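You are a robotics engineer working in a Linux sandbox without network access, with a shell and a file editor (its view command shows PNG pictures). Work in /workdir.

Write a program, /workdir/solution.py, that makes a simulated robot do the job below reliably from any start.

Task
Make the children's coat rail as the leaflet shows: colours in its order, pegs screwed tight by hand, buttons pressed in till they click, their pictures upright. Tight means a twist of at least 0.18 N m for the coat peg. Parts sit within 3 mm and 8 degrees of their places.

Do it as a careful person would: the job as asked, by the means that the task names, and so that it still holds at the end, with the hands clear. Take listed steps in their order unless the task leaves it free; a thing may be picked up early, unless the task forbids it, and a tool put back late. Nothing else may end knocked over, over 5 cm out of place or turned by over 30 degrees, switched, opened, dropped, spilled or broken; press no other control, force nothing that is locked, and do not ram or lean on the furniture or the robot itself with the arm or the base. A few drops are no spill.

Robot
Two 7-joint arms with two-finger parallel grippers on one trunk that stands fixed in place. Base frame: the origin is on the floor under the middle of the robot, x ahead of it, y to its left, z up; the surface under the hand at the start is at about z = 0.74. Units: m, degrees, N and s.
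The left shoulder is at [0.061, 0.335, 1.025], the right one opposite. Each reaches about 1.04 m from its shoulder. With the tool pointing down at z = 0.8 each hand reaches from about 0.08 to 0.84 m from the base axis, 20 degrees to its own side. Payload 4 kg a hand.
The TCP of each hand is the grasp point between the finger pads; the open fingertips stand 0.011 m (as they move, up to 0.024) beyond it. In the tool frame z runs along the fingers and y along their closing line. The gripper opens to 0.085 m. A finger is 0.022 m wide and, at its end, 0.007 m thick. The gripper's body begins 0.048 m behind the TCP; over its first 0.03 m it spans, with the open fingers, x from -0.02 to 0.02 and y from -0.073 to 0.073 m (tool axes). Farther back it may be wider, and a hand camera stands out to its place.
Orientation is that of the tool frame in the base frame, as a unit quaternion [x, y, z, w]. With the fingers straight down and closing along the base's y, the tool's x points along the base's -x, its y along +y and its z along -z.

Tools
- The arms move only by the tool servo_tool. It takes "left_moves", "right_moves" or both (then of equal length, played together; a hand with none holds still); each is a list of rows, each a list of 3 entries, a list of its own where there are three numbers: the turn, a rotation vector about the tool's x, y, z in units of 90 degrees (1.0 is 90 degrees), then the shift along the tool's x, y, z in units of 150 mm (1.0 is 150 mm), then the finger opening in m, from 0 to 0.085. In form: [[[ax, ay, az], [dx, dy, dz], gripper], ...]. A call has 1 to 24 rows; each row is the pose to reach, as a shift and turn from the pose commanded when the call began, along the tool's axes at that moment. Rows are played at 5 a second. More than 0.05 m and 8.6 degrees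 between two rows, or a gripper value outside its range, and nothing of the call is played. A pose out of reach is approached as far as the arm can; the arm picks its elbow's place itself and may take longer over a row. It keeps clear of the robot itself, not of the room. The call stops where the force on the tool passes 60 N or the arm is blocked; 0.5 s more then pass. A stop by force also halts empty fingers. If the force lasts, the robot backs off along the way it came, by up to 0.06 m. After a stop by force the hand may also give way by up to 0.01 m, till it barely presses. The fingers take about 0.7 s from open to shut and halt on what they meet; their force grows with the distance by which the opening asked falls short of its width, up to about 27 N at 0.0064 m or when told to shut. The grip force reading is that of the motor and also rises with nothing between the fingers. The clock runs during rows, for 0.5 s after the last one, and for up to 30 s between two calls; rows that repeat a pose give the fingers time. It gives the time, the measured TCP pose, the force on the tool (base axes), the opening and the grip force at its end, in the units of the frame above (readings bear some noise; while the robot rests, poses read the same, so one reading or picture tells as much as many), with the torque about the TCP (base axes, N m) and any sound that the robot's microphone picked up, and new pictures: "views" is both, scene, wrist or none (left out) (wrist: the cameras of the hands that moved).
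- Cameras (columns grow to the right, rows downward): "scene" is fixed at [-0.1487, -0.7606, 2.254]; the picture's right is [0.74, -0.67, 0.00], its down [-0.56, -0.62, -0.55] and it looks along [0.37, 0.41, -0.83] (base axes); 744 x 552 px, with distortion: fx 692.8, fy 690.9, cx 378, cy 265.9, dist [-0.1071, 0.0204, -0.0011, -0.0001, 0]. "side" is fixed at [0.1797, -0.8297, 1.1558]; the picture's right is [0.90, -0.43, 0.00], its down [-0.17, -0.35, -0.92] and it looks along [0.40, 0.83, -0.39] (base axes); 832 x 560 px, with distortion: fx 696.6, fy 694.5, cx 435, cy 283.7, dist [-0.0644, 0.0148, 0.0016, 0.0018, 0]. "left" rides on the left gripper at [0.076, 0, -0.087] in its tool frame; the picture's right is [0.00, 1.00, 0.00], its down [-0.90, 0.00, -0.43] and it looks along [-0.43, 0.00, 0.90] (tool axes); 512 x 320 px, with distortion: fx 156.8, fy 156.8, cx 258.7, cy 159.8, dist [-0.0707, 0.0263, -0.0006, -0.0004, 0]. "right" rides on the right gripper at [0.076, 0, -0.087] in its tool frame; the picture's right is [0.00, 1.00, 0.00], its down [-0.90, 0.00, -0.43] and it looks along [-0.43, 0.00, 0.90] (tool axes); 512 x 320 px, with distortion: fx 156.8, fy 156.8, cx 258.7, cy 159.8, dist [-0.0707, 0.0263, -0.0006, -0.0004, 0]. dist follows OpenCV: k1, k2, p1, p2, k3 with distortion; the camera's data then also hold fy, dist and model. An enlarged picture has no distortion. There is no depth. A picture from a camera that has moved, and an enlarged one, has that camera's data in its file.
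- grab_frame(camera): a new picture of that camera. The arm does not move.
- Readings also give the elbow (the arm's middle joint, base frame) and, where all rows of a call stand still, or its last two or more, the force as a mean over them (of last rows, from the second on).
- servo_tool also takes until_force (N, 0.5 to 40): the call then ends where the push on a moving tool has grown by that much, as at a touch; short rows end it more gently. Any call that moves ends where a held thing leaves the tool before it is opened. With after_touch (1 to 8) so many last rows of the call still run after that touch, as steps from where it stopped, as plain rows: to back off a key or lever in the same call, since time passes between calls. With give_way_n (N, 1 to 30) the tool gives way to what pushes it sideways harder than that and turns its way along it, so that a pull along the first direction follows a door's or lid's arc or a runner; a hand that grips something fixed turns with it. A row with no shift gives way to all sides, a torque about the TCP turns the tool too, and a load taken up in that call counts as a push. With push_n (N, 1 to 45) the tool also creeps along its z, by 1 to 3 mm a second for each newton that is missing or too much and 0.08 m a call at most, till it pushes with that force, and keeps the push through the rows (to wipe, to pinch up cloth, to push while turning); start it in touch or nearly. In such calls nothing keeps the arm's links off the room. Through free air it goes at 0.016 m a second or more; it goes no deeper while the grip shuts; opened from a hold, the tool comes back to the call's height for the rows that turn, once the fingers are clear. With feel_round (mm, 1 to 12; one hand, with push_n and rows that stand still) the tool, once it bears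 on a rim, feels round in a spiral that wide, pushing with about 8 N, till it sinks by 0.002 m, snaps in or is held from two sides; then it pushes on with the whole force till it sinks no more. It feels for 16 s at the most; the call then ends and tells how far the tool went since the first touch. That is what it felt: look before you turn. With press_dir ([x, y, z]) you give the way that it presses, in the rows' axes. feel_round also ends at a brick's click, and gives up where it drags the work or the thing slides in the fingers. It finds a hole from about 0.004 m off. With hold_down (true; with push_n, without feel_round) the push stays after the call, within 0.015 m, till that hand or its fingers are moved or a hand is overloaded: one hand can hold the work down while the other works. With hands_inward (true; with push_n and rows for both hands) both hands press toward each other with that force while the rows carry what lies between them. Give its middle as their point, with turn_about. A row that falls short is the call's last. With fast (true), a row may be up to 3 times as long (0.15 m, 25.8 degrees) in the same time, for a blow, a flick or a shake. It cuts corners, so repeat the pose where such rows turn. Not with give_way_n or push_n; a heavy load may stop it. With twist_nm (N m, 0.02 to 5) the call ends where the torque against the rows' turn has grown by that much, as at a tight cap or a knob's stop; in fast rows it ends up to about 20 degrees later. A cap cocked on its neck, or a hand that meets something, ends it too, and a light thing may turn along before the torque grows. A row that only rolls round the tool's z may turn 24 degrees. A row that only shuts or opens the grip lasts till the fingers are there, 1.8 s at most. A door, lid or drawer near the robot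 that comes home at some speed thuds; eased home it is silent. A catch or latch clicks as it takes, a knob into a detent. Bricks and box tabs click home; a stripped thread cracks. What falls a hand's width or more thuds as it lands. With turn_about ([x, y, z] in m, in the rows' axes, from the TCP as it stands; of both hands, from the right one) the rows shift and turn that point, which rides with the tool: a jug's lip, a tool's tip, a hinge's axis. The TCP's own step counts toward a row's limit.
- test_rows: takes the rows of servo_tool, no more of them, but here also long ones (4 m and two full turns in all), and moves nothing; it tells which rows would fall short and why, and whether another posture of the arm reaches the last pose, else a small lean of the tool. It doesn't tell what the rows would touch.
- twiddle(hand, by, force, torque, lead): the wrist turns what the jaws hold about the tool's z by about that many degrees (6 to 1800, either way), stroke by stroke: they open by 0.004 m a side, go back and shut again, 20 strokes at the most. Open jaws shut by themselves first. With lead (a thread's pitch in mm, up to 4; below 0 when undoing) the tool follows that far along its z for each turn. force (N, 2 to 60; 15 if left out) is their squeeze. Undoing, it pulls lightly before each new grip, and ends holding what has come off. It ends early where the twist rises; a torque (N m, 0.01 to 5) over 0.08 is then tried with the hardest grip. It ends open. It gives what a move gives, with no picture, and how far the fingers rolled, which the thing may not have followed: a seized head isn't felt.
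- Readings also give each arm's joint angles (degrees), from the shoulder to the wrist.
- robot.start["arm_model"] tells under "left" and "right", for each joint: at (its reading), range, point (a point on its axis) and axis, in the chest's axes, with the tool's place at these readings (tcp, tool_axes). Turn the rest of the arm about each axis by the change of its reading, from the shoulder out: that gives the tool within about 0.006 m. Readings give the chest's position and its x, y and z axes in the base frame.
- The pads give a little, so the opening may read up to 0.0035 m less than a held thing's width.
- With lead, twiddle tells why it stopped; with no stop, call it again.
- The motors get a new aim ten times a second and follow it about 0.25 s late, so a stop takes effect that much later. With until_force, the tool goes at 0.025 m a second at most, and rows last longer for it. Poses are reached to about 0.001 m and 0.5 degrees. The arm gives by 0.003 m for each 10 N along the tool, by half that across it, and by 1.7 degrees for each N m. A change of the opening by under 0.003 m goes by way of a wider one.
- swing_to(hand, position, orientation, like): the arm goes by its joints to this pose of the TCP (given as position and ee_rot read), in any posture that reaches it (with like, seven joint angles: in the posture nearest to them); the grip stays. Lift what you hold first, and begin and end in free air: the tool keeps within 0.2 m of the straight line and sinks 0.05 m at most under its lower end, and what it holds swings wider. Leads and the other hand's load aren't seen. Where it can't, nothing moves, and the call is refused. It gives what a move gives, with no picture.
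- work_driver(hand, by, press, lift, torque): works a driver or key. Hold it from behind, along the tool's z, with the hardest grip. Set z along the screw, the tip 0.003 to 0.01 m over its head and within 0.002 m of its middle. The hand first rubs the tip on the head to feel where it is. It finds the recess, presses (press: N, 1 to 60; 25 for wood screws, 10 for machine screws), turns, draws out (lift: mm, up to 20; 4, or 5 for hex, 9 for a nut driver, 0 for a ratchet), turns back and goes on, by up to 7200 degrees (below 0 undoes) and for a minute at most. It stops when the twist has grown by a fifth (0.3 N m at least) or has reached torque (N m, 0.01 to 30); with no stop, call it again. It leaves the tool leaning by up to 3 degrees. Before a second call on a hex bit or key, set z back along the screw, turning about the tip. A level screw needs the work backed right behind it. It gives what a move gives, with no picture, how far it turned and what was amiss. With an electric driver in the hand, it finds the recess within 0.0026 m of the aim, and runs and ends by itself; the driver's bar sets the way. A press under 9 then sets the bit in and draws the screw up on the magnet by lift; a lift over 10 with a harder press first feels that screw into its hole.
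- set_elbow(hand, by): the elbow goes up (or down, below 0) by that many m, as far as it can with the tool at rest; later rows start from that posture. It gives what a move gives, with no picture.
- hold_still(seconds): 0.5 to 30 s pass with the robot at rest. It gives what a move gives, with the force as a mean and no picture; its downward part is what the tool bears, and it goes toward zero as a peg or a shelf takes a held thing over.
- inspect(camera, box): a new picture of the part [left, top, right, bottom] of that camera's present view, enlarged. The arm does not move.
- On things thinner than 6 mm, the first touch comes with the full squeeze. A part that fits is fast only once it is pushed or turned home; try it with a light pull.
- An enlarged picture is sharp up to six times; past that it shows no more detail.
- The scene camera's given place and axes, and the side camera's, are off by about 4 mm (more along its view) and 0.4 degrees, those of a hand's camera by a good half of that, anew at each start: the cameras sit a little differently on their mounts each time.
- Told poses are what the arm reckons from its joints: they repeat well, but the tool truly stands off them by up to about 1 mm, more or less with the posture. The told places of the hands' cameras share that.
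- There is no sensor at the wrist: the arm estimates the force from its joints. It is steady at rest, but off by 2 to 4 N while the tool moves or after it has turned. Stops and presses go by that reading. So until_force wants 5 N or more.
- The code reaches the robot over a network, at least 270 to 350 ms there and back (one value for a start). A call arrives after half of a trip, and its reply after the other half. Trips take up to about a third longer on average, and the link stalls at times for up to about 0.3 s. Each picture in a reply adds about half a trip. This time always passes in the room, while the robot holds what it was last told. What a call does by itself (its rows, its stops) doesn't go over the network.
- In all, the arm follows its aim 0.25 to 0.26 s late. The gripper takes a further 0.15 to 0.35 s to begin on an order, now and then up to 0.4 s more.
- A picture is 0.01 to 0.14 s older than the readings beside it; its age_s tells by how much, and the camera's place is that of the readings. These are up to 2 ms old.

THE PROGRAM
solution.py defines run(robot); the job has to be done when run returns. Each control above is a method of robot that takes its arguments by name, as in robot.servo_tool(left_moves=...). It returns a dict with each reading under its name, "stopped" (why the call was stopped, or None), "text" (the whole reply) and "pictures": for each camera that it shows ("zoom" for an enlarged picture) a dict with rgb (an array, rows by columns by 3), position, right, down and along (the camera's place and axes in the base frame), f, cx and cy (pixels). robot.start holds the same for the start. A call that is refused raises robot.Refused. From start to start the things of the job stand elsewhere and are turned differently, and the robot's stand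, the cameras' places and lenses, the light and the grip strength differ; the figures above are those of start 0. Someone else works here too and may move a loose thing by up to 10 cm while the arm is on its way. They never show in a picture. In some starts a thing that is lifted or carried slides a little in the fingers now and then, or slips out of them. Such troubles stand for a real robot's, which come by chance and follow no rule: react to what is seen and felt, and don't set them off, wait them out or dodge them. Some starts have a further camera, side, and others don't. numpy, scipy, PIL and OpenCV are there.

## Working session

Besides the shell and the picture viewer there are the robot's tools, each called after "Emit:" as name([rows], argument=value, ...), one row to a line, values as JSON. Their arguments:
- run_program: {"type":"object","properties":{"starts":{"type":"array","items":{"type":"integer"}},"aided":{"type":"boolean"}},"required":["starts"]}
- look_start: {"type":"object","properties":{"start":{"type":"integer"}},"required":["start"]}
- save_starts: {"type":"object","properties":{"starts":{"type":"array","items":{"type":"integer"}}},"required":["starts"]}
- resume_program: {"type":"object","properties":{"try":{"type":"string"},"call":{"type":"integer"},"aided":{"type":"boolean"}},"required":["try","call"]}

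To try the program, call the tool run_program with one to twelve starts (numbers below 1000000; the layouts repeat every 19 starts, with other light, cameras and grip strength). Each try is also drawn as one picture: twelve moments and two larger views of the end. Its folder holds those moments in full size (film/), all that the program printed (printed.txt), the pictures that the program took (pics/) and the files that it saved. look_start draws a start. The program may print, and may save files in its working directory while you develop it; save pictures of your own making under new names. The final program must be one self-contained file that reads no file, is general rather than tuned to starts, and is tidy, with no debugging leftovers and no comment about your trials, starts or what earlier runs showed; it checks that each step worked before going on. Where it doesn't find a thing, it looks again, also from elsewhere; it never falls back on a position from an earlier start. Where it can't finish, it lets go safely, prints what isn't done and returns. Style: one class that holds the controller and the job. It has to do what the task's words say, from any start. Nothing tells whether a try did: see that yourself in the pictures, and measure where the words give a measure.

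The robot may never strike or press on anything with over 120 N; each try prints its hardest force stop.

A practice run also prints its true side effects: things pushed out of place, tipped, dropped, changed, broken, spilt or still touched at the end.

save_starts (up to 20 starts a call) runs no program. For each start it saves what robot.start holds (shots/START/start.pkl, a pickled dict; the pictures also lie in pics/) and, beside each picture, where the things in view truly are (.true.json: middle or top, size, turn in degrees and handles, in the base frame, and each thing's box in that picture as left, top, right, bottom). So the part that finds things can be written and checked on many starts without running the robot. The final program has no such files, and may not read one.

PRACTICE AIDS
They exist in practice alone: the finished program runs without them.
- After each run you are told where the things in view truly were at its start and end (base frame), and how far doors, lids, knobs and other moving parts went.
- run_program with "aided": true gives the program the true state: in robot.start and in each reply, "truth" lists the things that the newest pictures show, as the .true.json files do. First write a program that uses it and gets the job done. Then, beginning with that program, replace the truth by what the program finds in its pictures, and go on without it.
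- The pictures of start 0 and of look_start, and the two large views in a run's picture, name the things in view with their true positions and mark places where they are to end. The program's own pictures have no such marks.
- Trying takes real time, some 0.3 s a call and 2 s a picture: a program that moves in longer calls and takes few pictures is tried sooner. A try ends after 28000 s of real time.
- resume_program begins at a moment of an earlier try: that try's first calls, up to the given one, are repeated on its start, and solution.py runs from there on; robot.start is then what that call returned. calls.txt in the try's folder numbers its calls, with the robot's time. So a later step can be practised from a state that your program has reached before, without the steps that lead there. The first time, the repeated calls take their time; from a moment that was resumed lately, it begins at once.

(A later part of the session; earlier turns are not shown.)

```bash
cd /workdir && sed -n 1,520p job.py
```

```text
"""Builds the children's coat rail: the buttons, then the collars, then the pegs.

Everything is found with the hands' cameras, by fitting the parts' known shapes to the edges in
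enlarged pictures. A part that lies tilted, or out of reach of the hand that can fit it, is first
set down on a free spot and taken anew. Poses are 4 x 4 matrices in the base frame; a part's z is
its axis, and a button's x points to the top of its picture.
"""
from itertools import product
from types import SimpleNamespace as Record

import cv2
import numpy as np
from numpy.linalg import inv, norm
from scipy.optimize import least_squares
from scipy.spatial.transform import Rotation

MM = 0.001
AHEAD, LEFT, UP = np.eye(3)
LEVEL = np.array([1.0, 1.0, 0.0])
DOWN = np.diag([-1.0, 1.0, -1.0])
SIDES = {'right': -1, 'left': 1}

# Heights of the surfaces; each arm is zeroed to them by a touch on the board.
TABLE = 0.74
MAT = TABLE + 0.010
BOARD = MAT + 0.016
CRUISE = MAT + 0.070            # what travels stays above a standing peg
HEADROOM = TABLE + 0.57         # the shelf overhangs the space behind the board
BOARD_HALF = (0.056, 0.225)
SLOTS = 0.088 * np.arange(2, -3, -1)        # along the board, from left to right
SOCKET_ROW, STUD_ROW = 0.0285, -0.024       # across the board
LEAFLET_LEAN = 33

# The arm
WRIST, REACH = 0.31, 0.712      # from the TCP to the wrist; from the shoulder to the wrist at most
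JOINT_LIMITS = np.radians([[-170, -120, -170, 22, -170, 10, -168], [170, 120, 170, 141, 170, 113, 168]])
REST_JOINTS = [0, 20, 0, 115, 0, 45, 135]
GAP = 0.014                     # the open fingers stand this much wider than the part
LOOK, POISE = 0.11, 0.03        # distances from a grasp at which the part is looked at
STEEPEST = 70                   # the greatest lean of the tool
TIGHT, STILL_TIGHT, THREAD = 0.25, 0.2, 1.25

# Boxes of the hand camera's picture that the fingers leave free
HALVES = ([0, 20, 272, 190], [240, 20, 512, 190])
MIDDLE = [122, 20, 394, 190]
HUES = {'red': (345, 371), 'yellow': (39, 62), 'green': (85, 165), 'blue': (195, 242), 'purple': (250, 305)}
# The buttons' pictures, upright, as polygons in mm; all but the boat as their right half
HALF_PICTURES = [
    [(0, -10.3), (8.7, 0), (9.7, 2.5), (9.2, 5.6), (7, 7.9), (4.3, 8.5), (1.8, 7.7), (0, 6)],
    [(0, 9.4), (4, 8.6), (7.2, 6.3), (9.3, 3), (10, -0.5), (2.5, -0.5), (2.5, -10), (0, -10)],
    [(0, 11.9), (6.6, 1.8), (3, 1.8), (9, -6.6), (1.9, -6.6), (1.9, -11.3), (0, -11.3)],
    [(0, 11.3), (10.8, 0.6), (7.2, 0.6), (7.2, -9.6), (2, -9.6), (2, -2.4), (0, -2.4)]]
BOAT = [[(-10, -4), (10, -4), (6, -9.6), (-6, -9.6)], [(0.6, -2.5), (8.4, -2.5), (0.6, 11.4)],
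        [(-0.6, -2.5), (-7.2, -2.5), (-0.6, 7.2)]]
PICTURES = [[half, [(-x, y) for x, y in half]] for half in HALF_PICTURES] + [BOAT]


def turned_shape(profile, rings, hole=0, **more):
    """A solid of revolution from (radius, height) pairs in mm; `rings` are its sharp rims."""
    profile = np.array(profile, float) * MM
    half = profile[-1, 1] / 2
    return Record(profile=profile - [0, half], rings=rings, hole=hole * MM, half=half,
                  radius=profile[:, 0].max(), **more)


# hold: the height of the grasp above the part's middle; depth: how far the fingertips pass it;
# base: the height of the fitted part's foot; entry: the way from its first touch to there.
SHAPES = {
    'button': turned_shape([(15.3, 0), (16, 1.3), (16, 17), (15, 18)], [1, 2], hold=0.004, depth=0.0045,
                           row=SOCKET_ROW, base=BOARD - 0.006, entry=0.006),
    'collar': turned_shape([(22, 0), (22, 6), (20.6, 8.4)], [0, 2], 4.2, hold=0.0003, depth=0.003,
                           row=STUD_ROW, base=BOARD, entry=0.015),
    'peg': turned_shape([(11.2, 0), (9.7, 14.8), (9.7, 35.6), (15, 44.5), (15, 55.1), (13.5, 58.5)], [0, 5],
                        hold=0.020, depth=0.007, row=STUD_ROW, base=BOARD + 0.008, entry=0.007),
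    'dowel': turned_shape([(3, 0), (3, 10)], [0, 1]),
    'stud': turned_shape([(3.9, 0), (3.9, 6), (3.1, 7)], [2]),
    'socket': turned_shape([(16.8, 0), (16.8, 0.01)], [1])}
STEPS = ('button', 'collar', 'peg')


# ---------------------------------------------------------------- geometry

def unit(vector):
    return vector / np.maximum(norm(vector, axis=-1, keepdims=True), 1e-12)


def angle(a, b):
    return np.degrees(np.arccos(np.clip(a @ b, -1, 1)))


def wrap(degrees):
    return (degrees + 180) % 360 - 180


def bearing(vector):
    return np.degrees(np.arctan2(vector[1], vector[0]))


def turn(axis, degrees):
    return cv2.Rodrigues(np.radians(degrees) * np.asarray(axis, float))[0]


def rotvec(rotation):
    return Rotation.from_matrix(rotation).as_rotvec()


def swing(a, b):
    """The least rotation that takes the direction a to b."""
    return turn(unit(np.cross(a, b)), angle(a, b))


def pose_of(position, rotation=np.eye(3)):
    pose = np.eye(4)
    pose[:3, :3], pose[:3, 3] = rotation, position
    return pose


def stood(centre, axis, toward=AHEAD):
    """The pose with its z along `axis` and its x as near to `toward` as may be."""
    y = unit(np.cross(axis, toward if abs(axis @ toward) < 0.9 else UP if abs(axis[2]) < 0.9 else LEFT))
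    return pose_of(centre, np.column_stack([np.cross(y, axis), y, axis]))


def pointing_down(position, yaw, lean=0):
    """A tool pose; at yaw 0 its camera is on the robot's side, and `lean` points the fingers ahead."""
    return pose_of(position, turn(LEFT, -lean) @ turn(UP, yaw) @ DOWN)


def yaw_of(tool):
    return bearing(swing(tool[:3, 2], -UP) @ -tool[:3, 0])


def shifted(pose, by):
    return pose_of(pose[:3, 3] + by, pose[:3, :3])


def backed(tool, by):
    return shifted(tool, -by * tool[:3, 2])


def apply(pose, points):
    return np.asarray(points) @ pose[:3, :3].T + pose[:3, 3]


def apart(a, b):
    """The distance and the angle between two poses."""
    return norm(a[:3, 3] - b[:3, 3]), np.degrees(norm(rotvec(a[:3, :3].T @ b[:3, :3])))


def tilted_axes(tilts, count):
    return [turn(UP, 360 * i / count) @ turn(LEFT, tilt) @ UP for tilt in tilts for i in range(count)]


def path(start, goal, step=0.035, long_way=False):
    """Poses a row apart on the straight way; the roll may go the long way round."""
    yaw = yaw_of(start)
    roll = wrap(yaw_of(goal) - yaw)
    roll -= 360 * np.sign(roll) * long_way
    count = max(norm(goal[:3, 3] - start[:3, 3]) / step, (abs(roll) + angle(start[:3, 2], goal[:3, 2])) / 7.3)
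    poses = []
    for t in np.linspace(0, 1, int(count) + 2)[1:]:
        blend = (1 - t) * start + t * goal
        poses.append(pose_of(blend[:3, 3], swing(-UP, unit(blend[:3, 2])) @ turn(UP, yaw + t * roll) @ DOWN))
    return poses


def circle(radius, height, step):
    """Points and tangents of a circle about z."""
    phi = np.linspace(0, 2 * np.pi, max(16, int(2 * np.pi * radius / step)), endpoint=False)
    cos, sin = np.cos(phi), np.sin(phi)
    return np.c_[radius * cos, radius * sin, height + 0 * phi], np.c_[-sin, cos, 0 * phi]


def skin(shape):
    return np.vstack([circle(radius, height, 0.008)[0] for radius, height in shape.profile])


def rest_height(shape, axis):
    """How high the middle of a shape with this axis stands over its lowest point."""
    return (shape.profile @ [np.hypot(*axis[:2]), -axis[2]]).max()


# ---------------------------------------------------------------- the room that things take

def fingertip(width):
    """How far the fingertips stand beyond the TCP at this opening."""
    return np.sqrt(0.0571 ** 2 - (width / 2 - 0.0049) ** 2) - 0.0325


def hull(width):
    """Points that fill the fingers, the gripper's body and its camera, in the tool frame."""
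    tip, y = fingertip(width), width / 2
    boxes = [(0.008, (-0.011, 0.011), (y, y + 0.007), (tip, tip)),
             (0.009, (-0.012, 0.012), (y, y + 0.013), (tip - 0.033, tip - 0.007)),
             (0.012, (-0.018, 0.018), (y, y + 0.033), (tip - 0.052, tip - 0.042)),
             (0.024, (-0.02, 0.02), (0.01, 0.07), (-0.09, -0.05)),
             (0.024, (-0.053, 0.04), (0.012, 0.036), (-0.13, -0.085)),
             (0.024, (0.063, 0.098), (0.008, 0.024), (-0.125, -0.084)),
             (0.04, (-0.038, 0.078), (0.015, 0.046), (-0.18, -0.14))]
    half = np.array([point for step, *spans in boxes for point in product(
        *(np.linspace(low, high, int(np.ceil((high - low) / step)) + 1) for low, high in spans))])
    return np.vstack([half, half * [1, -1, 1]])


def block(frame, xs, ys, zs):
    """An obstacle: the box between these bounds in `frame`."""
    low, high = np.transpose([xs, ys, zs])
    return Record(pose=frame @ pose_of((low + high) / 2), half=(high - low) / 2, round=False)


def drum(pose, shape, margin=0.003):
    """An obstacle: the cylinder round a shape."""
    return Record(pose=pose, half=np.array([shape.radius, shape.radius, shape.half]) + margin, round=True)


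def clearance(points, obstacles):
    """The least distance from the points to the obstacles, up to 0.1 m; below zero inside one."""
    least, middle = 0.1, points.mean(0)
    spread = norm(points - middle, axis=1).max()
    for thing in obstacles:
        if norm(thing.pose[:3, 3] - middle) - norm(thing.half) - spread < least:
            local = (points - thing.pose[:3, 3]) @ thing.pose[:3, :3]
            if thing.round:
                local[:, :2] = np.hypot(local[:, :1], local[:, 1:2]) * [1, 0]
            over = np.abs(local) - thing.half
            least = min(least, (norm(np.maximum(over, 0), axis=1) + np.minimum(over.max(1), 0)).min())
    return least


def arm_state(arm, joints):
    """The tool's pose, the Jacobian and the joints' places at these joint angles."""
    moved, points, axes = np.eye(4), [], []
    for point, axis, change in zip(arm.points, arm.axes, np.degrees(joints) - arm.at):
        points.append(apply(moved, point))
        axes.append(moved[:3, :3] @ axis)
        rotation = turn(axis, change)
        moved = moved @ pose_of(point - rotation @ point, rotation)
    tool, points, axes = moved @ arm.tool, np.array(points), np.array(axes)
    return tool, np.vstack([np.cross(axes, tool[:3, 3] - points).T, axes.T]), points


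def rehearse(arm, joints, poses, room):
    """The joint angles after these poses; None if a joint nears its stop or a link the room."""
    low, high = np.minimum(JOINT_LIMITS[0], joints - 0.05), np.maximum(JOINT_LIMITS[1], joints + 0.05)
    links = []
    for goal in poses:
        for _ in range(2):
            tool, jacobian, points = arm_state(arm, joints)
            error = np.r_[goal[:3, 3] - tool[:3, 3], cv2.Rodrigues(goal[:3, :3] @ tool[:3, :3].T)[0].ravel()]
            joints = joints + jacobian.T @ np.linalg.solve(jacobian @ jacobian.T + 1e-6 * np.eye(6), error)
        if (joints < low).any() or (joints > high).any() or norm(error) > 0.03:
            return None
        links += [np.linspace(points[3], points[5], 5), np.linspace(points[5], points[6], 3)]
    return joints if clearance(np.vstack(links), room) > 0.06 else None


# ---------------------------------------------------------------- pictures

def make_view(picture):
    """An enlarged picture with its camera and the maps that the searches work on."""
    rgb = picture['rgb']
    view = Record(eye=np.array(picture['position'], float), f=picture['f'],
                  axes=np.array([picture['right'], picture['down'], picture['along']], float),
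                  centre=np.array([picture['cx'], picture['cy']]), size=np.array(rgb.shape[1::-1]))
    smooth = cv2.GaussianBlur(rgb.astype(np.float32), (0, 0), 0.7)
    view.tone = np.log(smooth + 14) @ np.float32([[0.25, 1, 0.45], [0.35, -1, 0.45], [0.1, 0, -0.9]])
    hue, saturation, value = cv2.split(cv2.cvtColor(smooth / 255, cv2.COLOR_RGB2HSV))
    view.wood = np.uint8((hue > 12) & (hue < 45) & (saturation > 0.28))
    view.colours = {colour: np.uint8(((hue - low) % 360 < high - low) & (value > 0.1)
                                     & (saturation > (0.45 if colour == 'yellow' else 0.24)))
                    for colour, (low, high) in HUES.items()}
    # Edge directions, as doubled angles, at about a millimetre a pixel
    view.coarse = min(1.0, norm(cast(view, view.size / 2, MAT) - view.eye) / (view.f * MM))
    small = cv2.resize(view.tone, None, fx=view.coarse, fy=view.coarse, interpolation=cv2.INTER_AREA)
    dx, dy = cv2.Sobel(small, cv2.CV_32F, 1, 0) / 4, cv2.Sobel(small, cv2.CV_32F, 0, 1) / 4
    xx, yy, xy = (dx * dx).sum(2), (dy * dy).sum(2), (dx * dy).sum(2)
    view.grain = cv2.GaussianBlur(np.dstack([xx - yy, 2 * xy]) / (xx + yy + 0.06 ** 2)[..., None], (0, 0), 0.8)
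    return view


def corrected(view, fix):
    """The view with its camera shifted by fix[:3] and turned by fix[3:], in the camera's axes."""
    return Record(**{**vars(view), 'eye': view.eye + fix[:3] @ view.axes,
                     'axes': cv2.Rodrigues(fix[3:])[0] @ view.axes})


def project(view, points):
    local = (points - view.eye) @ view.axes.T
    return local[..., :2] / np.maximum(local[..., 2:], MM) * view.f + view.centre


def cast(view, pixel, height):
    """The point at this height that a pixel shows."""
    ray = np.r_[(pixel - view.centre) / view.f, 1] @ view.axes
    return view.eye + ray * (height - view.eye[2]) / min(ray[2], -0.1)


def inside(view, pixels, margin=2):
    return ((pixels > margin) & (pixels < view.size - 1 - margin)).all(-1)


def sample(image, pixels, border=cv2.BORDER_REPLICATE):
    return cv2.remap(image, pixels.astype(np.float32), None, cv2.INTER_LINEAR, borderMode=border)


def across(view, points, tangents):
    """The picture's directions across a curve."""
    along = unit(project(view, points + 1e-4 * tangents) - project(view, points))
    return along[:, ::-1] * [-1, 1]


def outline(shape, pose, eye, step=0.0015):
    """Points and tangents of the edges of a shape that are seen from `eye`."""
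    eye, profile = apply(inv(pose), eye), shape.profile
    out, phi = np.hypot(*eye[:2]), np.arctan2(eye[1], eye[0])
    # The radius that each band of the profile has when it is drawn out to the height of the eye
    flare = profile[:-1, 0] + np.diff(profile[:, 0]) * (eye[2] - profile[:-1, 1]) / np.diff(profile[:, 1])
    curves = [circle(shape.hole, np.sign(eye[2]) * shape.half, step)] if shape.hole else []
    for i, (radius, height) in enumerate(profile):
        points, tangents = circle(radius, height, step)
        if i in shape.rings:
            curves.append((points, tangents))
        elif 0 < i < len(flare):
            facing = points[:, :2] @ eye[:2] / radius
            rim = (facing > flare[i - 1]) != (facing > flare[i])
            curves.append((points[rim], tangents[rim]))
        if i < len(flare) and abs(flare[i]) < out and profile[i + 1, 1] - height > 0.002:
            for side in phi + np.arccos(flare[i] / out) * np.array([1, -1]):
                low, high = profile[i:i + 2] @ [[np.cos(side), np.sin(side), 0], [0, 0, 1]]
                points = np.linspace(low, high, int(norm(high - low) / step) + 3)[1:-1]
                curves.append((points, 0 * points + unit(high - low)))
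    points, tangents = map(np.vstack, zip(*curves))
    sight = points[:, None] + unit(eye - points)[:, None] * np.geomspace(0.0004, 0.07, 22)[:, None]
    wall = np.interp(sight[..., 2], profile[:, 1], profile[:, 0], left=0, right=0)
    seen = (np.hypot(sight[..., 0], sight[..., 1]) > wall - 0.00005).all(1)
    return apply(pose, points[seen]), tangents[seen] @ pose[:3, :3].T


def sweep(view, points, tangents, reach, step):
    """The best score, with its level shift, of laying a curve along the picture's edges."""
    steps = np.arange(-reach, reach + step / 2, step)
    shifts = np.dstack([*np.meshgrid(steps, steps), np.zeros((len(steps),) * 2)]).reshape(-1, 3)
    local = np.float32((points - view.eye) @ view.axes.T) + np.float32(shifts @ view.axes.T)[:, None]
    pixels = local[..., :2] / local[..., 2:] * np.float32(view.f * view.coarse)
    grain = sample(view.grain, pixels + np.float32((view.centre + 0.5) * view.coarse - 0.5), cv2.BORDER_CONSTANT)
    x, y = across(view, points, tangents).T
    scores = grain.reshape(len(shifts), -1) @ np.float32(np.c_[x * x - y * y, 2 * x * y]).ravel()
    return scores.max() / len(points), shifts[scores.argmax()]


def slide(view, shape, pose, reach, step=0.0012):
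    score, shift = sweep(view, *outline(shape, pose, view.eye, 0.003), reach, step)
    return score, shifted(pose, shift)


def nearest_edges(view, pixels, normals, reach):
    """The offset of the nearest edge along each normal, in pixels, and how clear it is (0 to 1)."""
    steps = np.arange(-np.ceil(reach) - 2, np.ceil(reach) + 2.5)
    lines = pixels[:, None] + steps[:, None] * normals[:, None]
    sideways = normals[:, None, ::-1] * [1, -1]
    tone = sum(sample(view.tone, lines + k * sideways) for k in range(-2, 3)) / 5
    slope, steps = norm(tone[:, 2:] - tone[:, :-2], axis=2), steps[2:-2]
    before, here, after = slope[:, :-2], slope[:, 1:-1], slope[:, 2:]
    merit = ((here >= before) & (here > after)) * np.minimum(here, 0.25 + 0.1 * here) * np.exp(-(steps / reach) ** 2)
    best = np.arange(len(pixels)), merit.argmax(1)
    a, b, c = before[best], here[best], after[best]
    offsets = steps[best[1]] + np.clip(0.5 * (a - c) / np.minimum(a - 2 * b + c, -1e-6), -0.5, 0.5)
    return offsets, np.clip((b - 0.015) / 0.06, 0, 1) * (merit[best] > 0) * inside(view, pixels)


def fit(view, shape, pose, rise=0.005, tilt=0.4, reaches=(3, 2, 1.3, 0.8, 0.6, 0.5)):
    """Draws a shape's outline onto the picture's edges; `rise` and `tilt` say how far its height
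    and axis are in doubt. Gives the share of the outline that lies on an edge, and the pose."""
    first, prior = pose, 1 / np.array([0.01, 0.01, rise, tilt, tilt]) ** 2
    for reach in MM * np.array(reaches):
        points, tangents = outline(shape, pose, view.eye)
        pixels, normals = project(view, points), across(view, points, tangents)
        scale = view.f / ((pose[:3, 3] - view.eye) @ view.axes[2])
        offsets, clear = nearest_edges(view, pixels, normals, max(reach * scale, 1.5))
        motions = [*np.eye(3), *(np.cross(pose[:3, k], points - pose[:3, 3]) for k in (0, 1))]
        jacobian = np.array([((project(view, points + 1e-5 * motion) - pixels) * normals).sum(1)
                             for motion in motions]) / 1e-5 / scale
        pull = np.r_[first[:3, 3] - pose[:3, 3], np.cross(pose[:3, 2], first[:3, 2]) @ pose[:3, :2]]
        change = np.zeros(5)
        for _ in range(4):
            weights = clear / (1 + ((offsets / scale - change @ jacobian) / (0.35 * reach)) ** 2) / (0.4 * MM) ** 2
            change = np.linalg.solve((jacobian * weights) @ jacobian.T + np.diag(prior),
                                     (jacobian * weights) @ offsets / scale + prior * pull)
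        pose = pose_of(pose[:3, 3] + change[:3], pose[:3, :3] @ cv2.Rodrigues(np.r_[change[3:], 0])[0])
    return (clear * np.exp(-(offsets / max(0.4 * MM * scale, 1)) ** 2)).mean(), pose


def fit_level(view, shape, pose, rise=1e-6):
    """A fit that keeps the axis, and unless told otherwise the height."""
    return fit(view, shape, pose, rise, 1e-6, (1.5, 1, 0.7, 0.5, 0.5))


def best_fit(view, guesses, reach):
    """The best (score, kind, pose) that comes of some (kind, pose) guesses."""
    slid = sorted(((*slide(view, SHAPES[kind], pose, reach), kind) for kind, pose in guesses), key=lambda s: -s[0])
    fits = [(*fit(view, SHAPES[kind], pose), kind) for _, pose, kind in slid[:6]]
    score, pose, kind = max(fits, key=lambda found: found[0])
    return score, kind, pose


def read_face(view, pose):
    """A button's pose, set right by the face that the camera sees: its picture, or its blank back."""
    facing = np.sign((view.eye - pose[:3, 3]) @ pose[:3, 2])
    face = stood(pose[:3, 3], facing * pose[:3, 2], pose[:3, 0])
    radii, phi = np.arange(1, 14.1, 0.5)[:, None], np.radians(np.arange(360))
    top, left = radii * np.cos(phi), radii * np.sin(phi)
    disc = np.dstack([top * MM, left * MM, 0 * top + SHAPES['button'].half])
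    tone = sample(view.tone, project(view, apply(face, disc)))

    def spectrum(rings):
        rings = (rings - rings.mean(1, keepdims=True)) * np.sqrt(radii)
        return np.fft.rfft(rings / (norm(rings) + 1e-9))

    ink = norm(tone - np.median(tone[-3:], axis=(0, 1)), axis=2)
    matches = []
    for polygons in PICTURES:
        drawing = np.zeros((300, 300), np.float32)
        for polygon in polygons:
            cv2.fillPoly(drawing, [np.int32(np.round(np.array(polygon) * 10 + 150))], 1)
        drawn = sample(cv2.GaussianBlur(drawing, (0, 0), 3), np.dstack([-left, top]) * 10 + 150)
        matches.append(np.fft.irfft((spectrum(ink) * spectrum(drawn).conj()).sum(0)))
    match = np.max(matches, axis=0)
    if match.max() > 0.5:
        return face @ pose_of(0, turn(UP, match.argmax()))
    return face @ pose_of(0, turn(AHEAD, 180))


def patches(view, mask, height, least, most):
    """The middles, at this height, of the mask's patches with an area in a range (mm²)."""
    mask = cv2.morphologyEx(mask, cv2.MORPH_OPEN, np.ones((3, 3), np.uint8))
    for contour in cv2.findContours(mask, cv2.RETR_LIST, cv2.CHAIN_APPROX_SIMPLE)[0]:
        moments = cv2.moments(cv2.convexHull(contour))
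        if moments['m00'] > 8 and cv2.contourArea(contour, True) < 0:
            point = cast(view, np.array([moments['m10'], moments['m01']]) / moments['m00'], height)
            if least < moments['m00'] * ((point - view.eye) @ view.axes[2] / view.f / MM) ** 2 < most:
                yield point


class CoatRail:
    """Drives the two arms and builds the rail. A step that goes wrong raises RuntimeError."""

    def __init__(self, robot):
        self.robot = robot
        self.state = dict(robot.start)
        self.arms = {hand: self.make_arm(hand) for hand in SIDES}
        self.hand = 'right'         # the one at work; the other rests
        self.held = None            # the part in it
        self.heard = ''
        self.board = np.eye(4)      # the board's middle, on the floor
        self.layout = None          # mat, table and leaflet, measured in the board's frame
        self.order = None           # the colours from left to right
        self.parts = []
        self.fitted = set()         # (kind, slot)
        self.failed_grasps = []

    # ------------------------------------------------------------ the job

    def build(self):
        try:
            self.get_ready()
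            for kind in STEPS:
                for slot in [*range(len(SLOTS))] * 2:
                    self.persist(kind, slot)
                if any((kind, slot) not in self.fitted for slot in range(len(SLOTS))):
                    break
        except RuntimeError as trouble:
            print('Stopped:', trouble)
        self.finish()

    def get_ready(self):
        for hand in SIDES:
            self.straighten(hand)
        self.find_board()
        for hand in SIDES:
            self.calibrate(hand)
        self.measure_layout()
        self.read_leaflet()
        self.search(self.all_found)

    def persist(self, kind, slot):
        for _ in range(4):
            if (kind, slot) in self.fitted:
                return
            try:
                self.mount(kind, slot)
            except RuntimeError as trouble:
                print(f'{self.order[slot]} place, {kind}: {trouble}')
                self.recover()

    def mount(self, kind, slot):
        """Brings a part to its seat, by way of a free spot as often as it takes, and fits it."""
        seat = self.seat(kind, slot)
        part = self.choose(kind, slot)
        for other in self.loose_near(seat, 0.05, part):
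            self.clear_away(other)
        for _ in range(4):
            self.take(part, seat)
            plan = self.plan_put(self.hand, part, part.grip, seat)
            if plan and plan.final:
                self.insert(seat, plan.tool)
                self.fitted.add((kind, slot))
                return
            self.set_down()
        raise RuntimeError('found no hold from which it can be fitted')

    def clear_away(self, part):
        self.take(part, None)
        self.set_down()

    def recover(self):
        """Frees the hand after a failed step, and looks for whatever it has lost."""
        lost = self.held and not self.gripping()
        try:
            if self.held and not lost:
                self.set_down()
```

```bash
cd /workdir && sed -n 520,920p job.py
```

```text
                self.set_down()
            else:
                self.let_go()
            if lost:
                above = self.tool()[:3, 3] * LEVEL + (TABLE + 0.21) * UP
                self.travel(pointing_down(above, 30 * SIDES[self.hand], 15), 0.085)
                for box in HALVES:
                    self.scan(self.picture(box), thorough=True)
        except RuntimeError as trouble:
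            print('While recovering:', trouble)
            if self.held:
                self.lower(0.2)
                self.let_go()

    def finish(self):
        try:
            self.recover()
            self.rest()
        except RuntimeError as trouble:
            print('The hand could not withdraw:', trouble)
        undone = [f'{kind} {slot + 1}' for kind in STEPS for slot in range(len(SLOTS))
                  if (kind, slot) not in self.fitted]
        print('Not done (counted from the left): ' + ', '.join(undone) if undone else 'The rail is finished.')

    def seat(self, kind, slot):
        shape = SHAPES[kind]
        return self.board @ pose_of([shape.row, SLOTS[slot], shape.base + shape.half])

    # ------------------------------------------------------------ taking, fitting and setting down

    def take(self, part, seat):
        """Goes to a part, measures it twice on the way in, grasps it and lifts it."""
        shape = SHAPES[part.kind]
        opening = 2 * shape.radius + GAP
        for _ in range(5):
            self.raise_elbow()
            plan = self.plan_pick(part, seat)
            if not plan:
                self.make_way(part, seat)
                continue
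            self.use(plan.hand)
            self.travel(backed(plan.tool, LOOK), opening)
            self.scan(self.picture(MIDDLE), near=part.pose[:3, 3])
            if self.close_in(part, plan):
                break
        else:
            raise RuntimeError('found no way to grasp it')
        tool = part.pose @ inv(plan.grip)
        self.failed_grasps.append(tool)
        self.follow(path(self.tool(), tool, 0.004), until_force=8)
        if apart(self.tool(), tool)[0] > 0.0025:
            raise RuntimeError('the fingers met something')
        self.set_fingers(0)
        part.grip = inv(self.tool()) @ part.pose
        part.grip[1, 3] = 0
        self.held = part
        if not self.gripping():
            self.held = None
            raise RuntimeError('the fingers did not close on it')
        self.failed_grasps.pop()
        self.parts.remove(part)
        self.move(shifted(self.tool(), 0.025 * UP), 0.008)
        self.measure_grip()

    def close_in(self, part, plan):
        """Brings the open fingers over the part; False if it doesn't lie as the plan took it to."""
        for _ in range(2):
            self.measure(part)
            tool = part.pose @ inv(plan.grip)
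            distance, degrees = apart(tool, plan.tool)
            if distance > 0.01 or degrees > 8 or self.room_to_grasp(part, tool, self.obstacles(part)) < -0.0005:
                return False
            self.settle(backed(tool, POISE))
        return True

    def make_way(self, part, seat):
        """With no grasp to be had, moves a neighbour aside, or else starts from fresh postures."""
        for other in self.loose_near(part.pose, 0.11, part) if seat is not None else []:
            if self.plan_pick(other, None):
                return self.clear_away(other)
        self.rest()
        for hand in SIDES:
            self.straighten(hand)

    def insert(self, seat, tool):
        """Puts the held part into its seat, makes it fast and checks it."""
        part = self.held
        shape = SHAPES[part.kind]
        for attempt in range(3):
            self.travel(self.viewpoint(part, tool))
            seat = self.measure_seat(part.kind, seat)
            for _ in range(2):
                self.measure_grip()
                tool = self.aim(part, seat, tool)
                self.settle(shifted(tool, (shape.entry + 0.004) * UP))
            if self.press_home(part, tool, feel=attempt > 0):
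                break
        else:
            raise RuntimeError('it does not go in')
        tight = part.kind != 'peg' or self.screw()
        self.let_go()
        self.check_seated(part, seat)
        if not tight:
            raise RuntimeError('the peg did not come tight')
        part.loose = False

    def aim(self, part, seat, tool):
        """The tool pose near `tool` that puts the part, as it now lies in the fingers, into its seat."""
        if not self.fit_to_insert(part, part.grip):
            raise RuntimeError('it has shifted in the fingers')
        if part.kind != 'button':
            seat = stood(seat[:3, 3], UP, (tool @ part.grip)[:3, 0])
        return seat @ inv(part.grip)

    def press_home(self, part, tool, feel):
        """Lowers the part into its seat. A button has to click; a peg stops at the thread's start."""
        shape = SHAPES[part.kind]
        allowed = shape.entry + 0.001 if part.kind == 'peg' else 0.002
        self.heard = ''

        def short():
            return self.tool()[2, 3] - tool[2, 3]

        self.lower(short() + 0.003)
        if feel and short() > allowed:
            self.push(10, feel_round=3)
        if part.kind != 'button':
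            return short() < allowed
        if 'snap' not in self.heard and short() < shape.entry - 0.002:
            self.push(15)
        return 'snap' in self.heard

    def screw(self):
        """Turns the peg down its stud; True once the twist has risen to tight."""
        rolled = 0
        for _ in range(6):
            torque = TIGHT if rolled < 2200 else STILL_TIGHT
            reply = self.call('twiddle', hand=self.hand, by=900, force=15, torque=torque, lead=THREAD)
            rolled += reply.get('fingers rolled', 0)
            if 'hold nothing' in (reply['stopped'] or ''):
                raise RuntimeError('the peg has left the fingers')
            if 'rose to the torque' in (reply['stopped'] or ''):
                return True
        return False

    def set_down(self):
        """Stands or lays the held part on a free spot that both hands reach."""
        part = self.held
        plan = self.plan_put(self.hand, part, part.grip, None)
        if not plan:
            raise RuntimeError('found no spot to set it down')
        self.travel(shifted(plan.tool, 0.025 * UP))
        self.measure_grip()
        now = self.tool() @ part.grip
        self.lower(now[2, 3] - rest_height(SHAPES[part.kind], now[:3, 2]) - self.ground(now[:3, 3]) + 0.002)
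        self.let_go()

    def let_go(self):
        """Opens the fingers and draws the hand up; a part that was in them is noted where it stays."""
        part, still_held = self.held, self.gripping()
        if part:
            self.held = None
            if still_held or self.state[self.hand + '_gripper_width'] > 2 * SHAPES[part.kind].radius:
                part.pose = self.tool() @ part.grip
                self.parts.append(part)
        arm = self.arms[self.hand]
        width = self.state[self.hand + '_gripper_width']
        if arm.opening == 0:
            self.set_fingers(min(0.085, width + 0.010 if width > 0.02 else 0.06))
        rise = CRUISE + 0.01 - apply(self.tool(), hull(arm.opening))[:, 2].min()
        if rise > 0:
            self.move(shifted(self.tool(), max(rise, 0.06) * UP), 0.015)

    # ------------------------------------------------------------ planning

    def plan_pick(self, part, seat):
        """The best hand and grasp that are clear of everything and leave a way on."""
        obstacles, things = self.obstacles(part), self.things(part) + self.margins()
        cloud = hull(2 * SHAPES[part.kind].radius + GAP)
        options = sorted(self.grasps(part, seat), key=lambda option: option.cost)
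        for first in range(0, len(options), 40):
            batch = [option for option in options[first:first + 40]
                     if self.room_to_grasp(part, option.tool, obstacles) > 0]
            for option in batch:
                option.cost += crowding(apply(option.tool, cloud), things)
            for option in sorted(batch, key=lambda option: option.cost):
                hand, look = option.hand, backed(option.tool, LOOK)
                way = self.route(hand, self.tool(hand), self.joints(hand), look, cloud, self.obstacles())
                joints = way and rehearse(self.arms[hand], way.joints, path(look, option.tool), self.room())
                if joints is not None and self.plan_put(hand, part, option.grip, seat if option.direct else None,
                                                        (option.tool, joints), only_final=option.direct):
                    return option
        return None

    def grasps(self, part, seat):
        """Grasps across a part's axis within reach, costed by the handling that they leave to do."""
        shape, axis = SHAPES[part.kind], part.pose[:3, 2]
        held_at = apply(part.pose, shape.hold * UP)
        level = unit(np.cross(UP, axis)) if abs(axis[2]) < 0.999 else LEFT
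        tip = fingertip(2 * shape.radius)
        for spin, pitch in product(range(0, 360, 15), (0, 12, 18, 24, 30, 37, 45, 55, 68, 90, 112, 135)):
            for sign, at_corner in product((1, -1) if pitch else (1,), (False, True)):
                y = turn(axis, spin) @ level
                z = turn(y, sign * pitch) @ -axis
                lean = angle(z, -UP)
                if lean > 50 or (at_corner and (part.kind != 'collar' or not pitch)):
                    continue
                rotation = np.column_stack([np.cross(y, z), y, z])
                # A leaning hand takes a thin collar with the lower corners of its pads.
                spot = [-sign * 0.007, 0, tip - 0.0012] if at_corner else [0, 0, tip - shape.depth]
                tool = pose_of(held_at - rotation @ spot, rotation)
                grip = inv(tool) @ part.pose
                failed = sum(norm(old[:3, 3] - tool[:3, 3]) < 0.02 and abs(old[:3, 1] @ y) > 0.9
                             for old in self.failed_grasps)
                cost = (lean + pitch) / 30 + 10 * (pitch > STEEPEST) + at_corner + 4 * failed
                for hand in SIDES:
                    if self.stretch(hand, tool) < REACH:
                        effort = cost + self.strain(hand, tool)
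                        yield Record(hand=hand, tool=tool, grip=grip, direct=False, cost=effort + 10)
                        if seat is not None and not pitch and self.stretch(hand, seat @ inv(grip)) < REACH:
                            effort += self.strain(hand, seat @ inv(grip)) if part.kind == 'button' else 0
                            yield Record(hand=hand, tool=tool, grip=grip, direct=True, cost=effort)

    def plan_put(self, hand, part, grip, seat, start=None, only_final=False):
        """The tool pose that puts a part, held so, into its seat, or failing that on a free spot."""
        shape = SHAPES[part.kind]
        tool, joints = start or (self.tool(hand), self.joints(hand))
        axis = DOWN @ grip[:3, 2]
        lying = angle(axis, UP) > STEEPEST
        rest_axis = unit(axis * LEVEL) if lying else UP
        level = swing(axis, rest_axis) @ DOWN
        rotations = [turn(UP, yaw) @ level for yaw in range(0, 360, 15)]
        groups = []
        if seat is not None and self.fit_to_insert(part, grip):
            upright = [(seat @ inv(grip))[:3, :3]] if part.kind == 'button' else rotations
            groups.append((True, seat[:3, 3], upright))
        if not only_final:
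            groups += [(False, spot + rest_height(shape, rest_axis) * UP, rotations) for spot in self.free_spots(part)]
        obstacles, things = self.obstacles(part), self.things(part)
        fingers = np.vstack([hull(2 * shape.radius), hull(2 * shape.radius + 0.010)])
        cloud = np.vstack([hull(2 * shape.radius), apply(grip, skin(shape))])
        for final, centre, choices in groups:
            options = []
            for rotation in choices:
                goal = pose_of(centre - rotation @ grip[:3, 3], rotation)
                points = apply(goal, fingers)
                if self.stretch(hand, goal) < REACH and clearance(points, obstacles) > -0.001:
                    # A part laid down points sideways, where a leaning hand gets at it best.
                    cost = self.strain(hand, goal) + crowding(points, things) + 3 * abs(rotation[0] @ grip[:3, 2])
                    options.append((cost + abs(wrap(yaw_of(goal) - yaw_of(tool))) / 200, goal))
            for _, goal in sorted(options, key=lambda option: option[0])[:8]:
                hover = self.viewpoint(part, goal, cloud) if final else shifted(goal, 0.025 * UP)
                way = self.route(hand, tool, joints, hover, cloud, obstacles)
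                if way and rehearse(self.arms[hand], way.joints, path(hover, goal), self.room()) is not None:
                    return Record(tool=goal, final=final)
        return None

    @staticmethod
    def fit_to_insert(part, grip):
        """Whether the part lies straight enough in the fingers; a peg must also be on the wrist's axis."""
        pitch = angle(grip[:3, 2], -UP)
        return pitch < 3 and abs(grip[0, 3]) < 0.0015 if part.kind == 'peg' else pitch < 7

    def viewpoint(self, part, tool, cloud=None):
        """A clear pose over the seat from which the camera sees it past the held part."""
        cloud = self.cloud() if cloud is None else cloud
        for height in np.arange(0.02, 0.09, 0.01):
            pose = shifted(tool, (SHAPES[part.kind].entry + height) * UP - 0.028 * tool[:3, 0])
            if clearance(apply(pose, cloud), self.obstacles(part)) > 0.004:
                break
        return pose

    def free_spots(self, part):
        """The roomiest few places on the table between the robot and the mat."""
        front = apply(self.board, self.layout.mat[0][0] * AHEAD)[0]
        others = [other.pose[:3, 3] for other in self.parts if other is not part]
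        spots = [np.array([front - x, y, TABLE]) for x in (0.07, 0.12) for y in np.linspace(-0.18, 0.18, 7)]

        def merit(spot):
            room = min([0.13] + [norm((spot - other) * LEVEL) for other in others])
            return room - 0.1 * abs(spot[1]) + 0.1 * spot[0]

        return sorted(spots, key=merit, reverse=True)[:3]

    def route(self, hand, start, joints, goal, cloud, obstacles):
        """Legs up, across and down to a pose that the hand and the arm can follow, or None."""
        height = CRUISE - min((cloud @ pose[2, :3]).min() for pose in (start, goal))
        for lift, long_way in product((0, 0.02, 0.04), (False, True)):
            above = [shifted(pose, max(0, height + lift - pose[2, 3]) * UP) for pose in (start, goal)]
            legs = [path(start, above[0], 0.02), path(*above, long_way=long_way), path(above[1], goal, 0.02)]
            if (all(clearance(apply(pose, cloud), obstacles) > 0.006 for pose in legs[1])
                    and all(clearance(apply(pose, cloud), obstacles) > 0 for pose in legs[2])):
                end = rehearse(self.arms[hand], joints, sum(legs, []), self.room())
                if end is not None:
                    needed = [above[0][2, 3] > start[2, 3] + MM, True, above[1][2, 3] > goal[2, 3] + MM]
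                    return Record(legs=[leg for leg, need in zip(legs, needed) if need], joints=end)
                if long_way:
                    break
        return None

    def room_to_grasp(self, part, tool, obstacles):
        """The clearance of the hand on its way in to a grasp, and as it closes."""
        width = 2 * SHAPES[part.kind].radius
        open_hand = hull(width + GAP)
        return clearance(apply(tool, np.vstack([hull(width)] + [open_hand - back * UP for back in (0, 0.02, 0.05)])),
                         obstacles)

    def stretch(self, hand, tool):
        """The distance from the shoulder to the wrist once the tool is lifted from this pose."""
        return norm(backed(tool, WRIST)[:3, 3] + 0.07 * UP - self.arms[hand].points[1])

    def strain(self, hand, tool):
        """A cost for a stretched arm, and for a camera that is not toward the robot's middle."""
        return 15 * max(0, self.stretch(hand, tool) - 0.64) + abs((SIDES[hand] * yaw_of(tool) + 30) % 360 - 80) / 150

    def room(self):
        """What the whole arm keeps clear of: the table, whatever stands beside it, leaflet and shelf."""
        far, board, layout = (-2, 2), self.board, self.layout
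        room = [block(board, far, far, (0, TABLE + 0.0007)), block(board, (0.09, 2), far, (HEADROOM + 0.015, 2))]
        if layout:
            room += [block(board, far, (-2, layout.table[0] + 0.01), (0, 2)),
                     block(board, far, (layout.table[1] - 0.01, 2), (0, 2)),
                     block(layout.leaflet, (-0.005, 0.1), np.add(layout.leaflet_ends, [-0.005, 0.005]), (-0.01, 0.35))]
        return room

    def things(self, but=None):
        """The parts, studs and leaflet as obstacles."""
        studs = [drum(self.board @ pose_of([STUD_ROW, y, BOARD + 0.011]), SHAPES['stud']) for y in SLOTS]
        return [drum(part.pose, SHAPES[part.kind]) for part in self.parts if part is not but] + studs + self.room()[2:]

    def obstacles(self, but=None):
        (x, y), board = BOARD_HALF, self.board
        fixed = [block(board, (-x - 0.002, x + 0.002), (-y, y), (0, BOARD + 0.0007))]
        fixed += [block(board, (-x - 0.014, x + 0.014), (end - 0.026, end + 0.026), (0, BOARD - 0.002))
                  for end in (-y + 0.009, y - 0.009)]
        if self.layout:
            fixed.append(block(board, *(self.layout.mat + [-0.001, 0.001]), (0, MAT + 0.0007)))
        return fixed + self.room()[:2] + self.things(but)

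    def margins(self):
        """The strip behind the mat, where other people's things may lie, is best kept out of."""
        return [block(self.board, (self.layout.mat[0][1] + 0.02, 2), (-2, 2), (0, CRUISE))]

    def ground(self, point):
        """The height of the surface under a point."""
        x, y, _ = apply(inv(self.board), point)
        (front, back), (right, left) = self.layout.mat
        if abs(x) < BOARD_HALF[0] and abs(y) < BOARD_HALF[1]:
            return BOARD
        return MAT if front < x < back and right < y < left else TABLE

    # ------------------------------------------------------------ finding the workplace

    def find_board(self):
        x, y = BOARD_HALF
        curves = [circle(SHAPES['socket'].radius, 0, 0.003)] * len(SLOTS)
        curves = [(points + [SOCKET_ROW, slot, 0], tangents) for (points, tangents), slot in zip(curves, SLOTS)]
        corners = np.array([(-x, -y, 0), (-x, y, 0), (x, y, 0), (x, -y, 0)])
        curves += [(np.linspace(a, b, 20), np.tile(unit(b - a), (20, 1))) for a, b in zip(corners, np.roll(corners, 1, 0))]
        points, tangents = map(np.vstack, zip(*curves))
        self.board = pose_of([0.55, 0, 0])
        for ahead, side in product((0.55, 0.45), (0, -0.15, 0.15)):
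            self.use('left' if side > 0 else 'right')
            self.travel(pointing_down([ahead, side, TABLE + 0.24], 0, 8), 0.085)
            view = self.picture(MIDDLE)
            guesses = [pose_of([ahead, side, BOARD], turn(UP, yaw)) for yaw in range(-10, 11, 2)]
            found = [(*sweep(view, apply(pose, points), tangents @ pose[:3, :3].T, 0.14, 0.002), pose) for pose in guesses]
            score, shift, pose = max(found, key=lambda one: one[0])
            if score > 0.3:
                self.board = shifted(pose, shift - BOARD * UP)
                return
        raise RuntimeError('cannot find the board')

    def calibrate(self, hand):
        """Zeroes an arm's height on the board, then finds from sights of the sockets how its camera
        sits and where this arm has the board."""
        self.use(hand)
        arm, side = self.arms[hand], SIDES[hand]
        spot = apply(self.board, [0, 0.044 * side, BOARD + fingertip(0) + 0.012])
        self.travel(pointing_down(spot, 30 * side), 0)
        if not self.lower(0.035):
            raise RuntimeError('cannot feel the board')
        arm.offset[2] += BOARD + fingertip(0) - self.tool()[2, 3]
        sights = []
        for yaw, height in ((15, 0.07), (15, 0.18), (100, 0.12), (190, 0.18), (190, 0.07)):
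            over = apply(self.board, [SOCKET_ROW, SLOTS[2 - side], BOARD + height])
            self.travel(pointing_down(over, yaw * side), 0.085)
            for y in SLOTS[1 - side:4 - side]:
                socket = np.array([SOCKET_ROW, y, BOARD])
                if self.in_sight(apply(self.board, socket)):
                    view = self.close_up(apply(self.board, socket), 0.035)
                    _, pose = slide(view, SHAPES['socket'], self.board @ pose_of(socket), 0.014)
                    score, pose = fit_level(view, SHAPES['socket'], pose, 0.005)
                    if score > 0.5:
                        sights.append((view, socket, project(view, pose[:3, 3])))
        if len(sights) < 7:
            raise RuntimeError('cannot make out the sockets')
        spread = np.array([0.003] * 3 + [0.005] * 3 + [0.02, 0.02, 0.03])

        def board_of(scaled):
            x, y, yaw = (scaled * spread)[6:]
```

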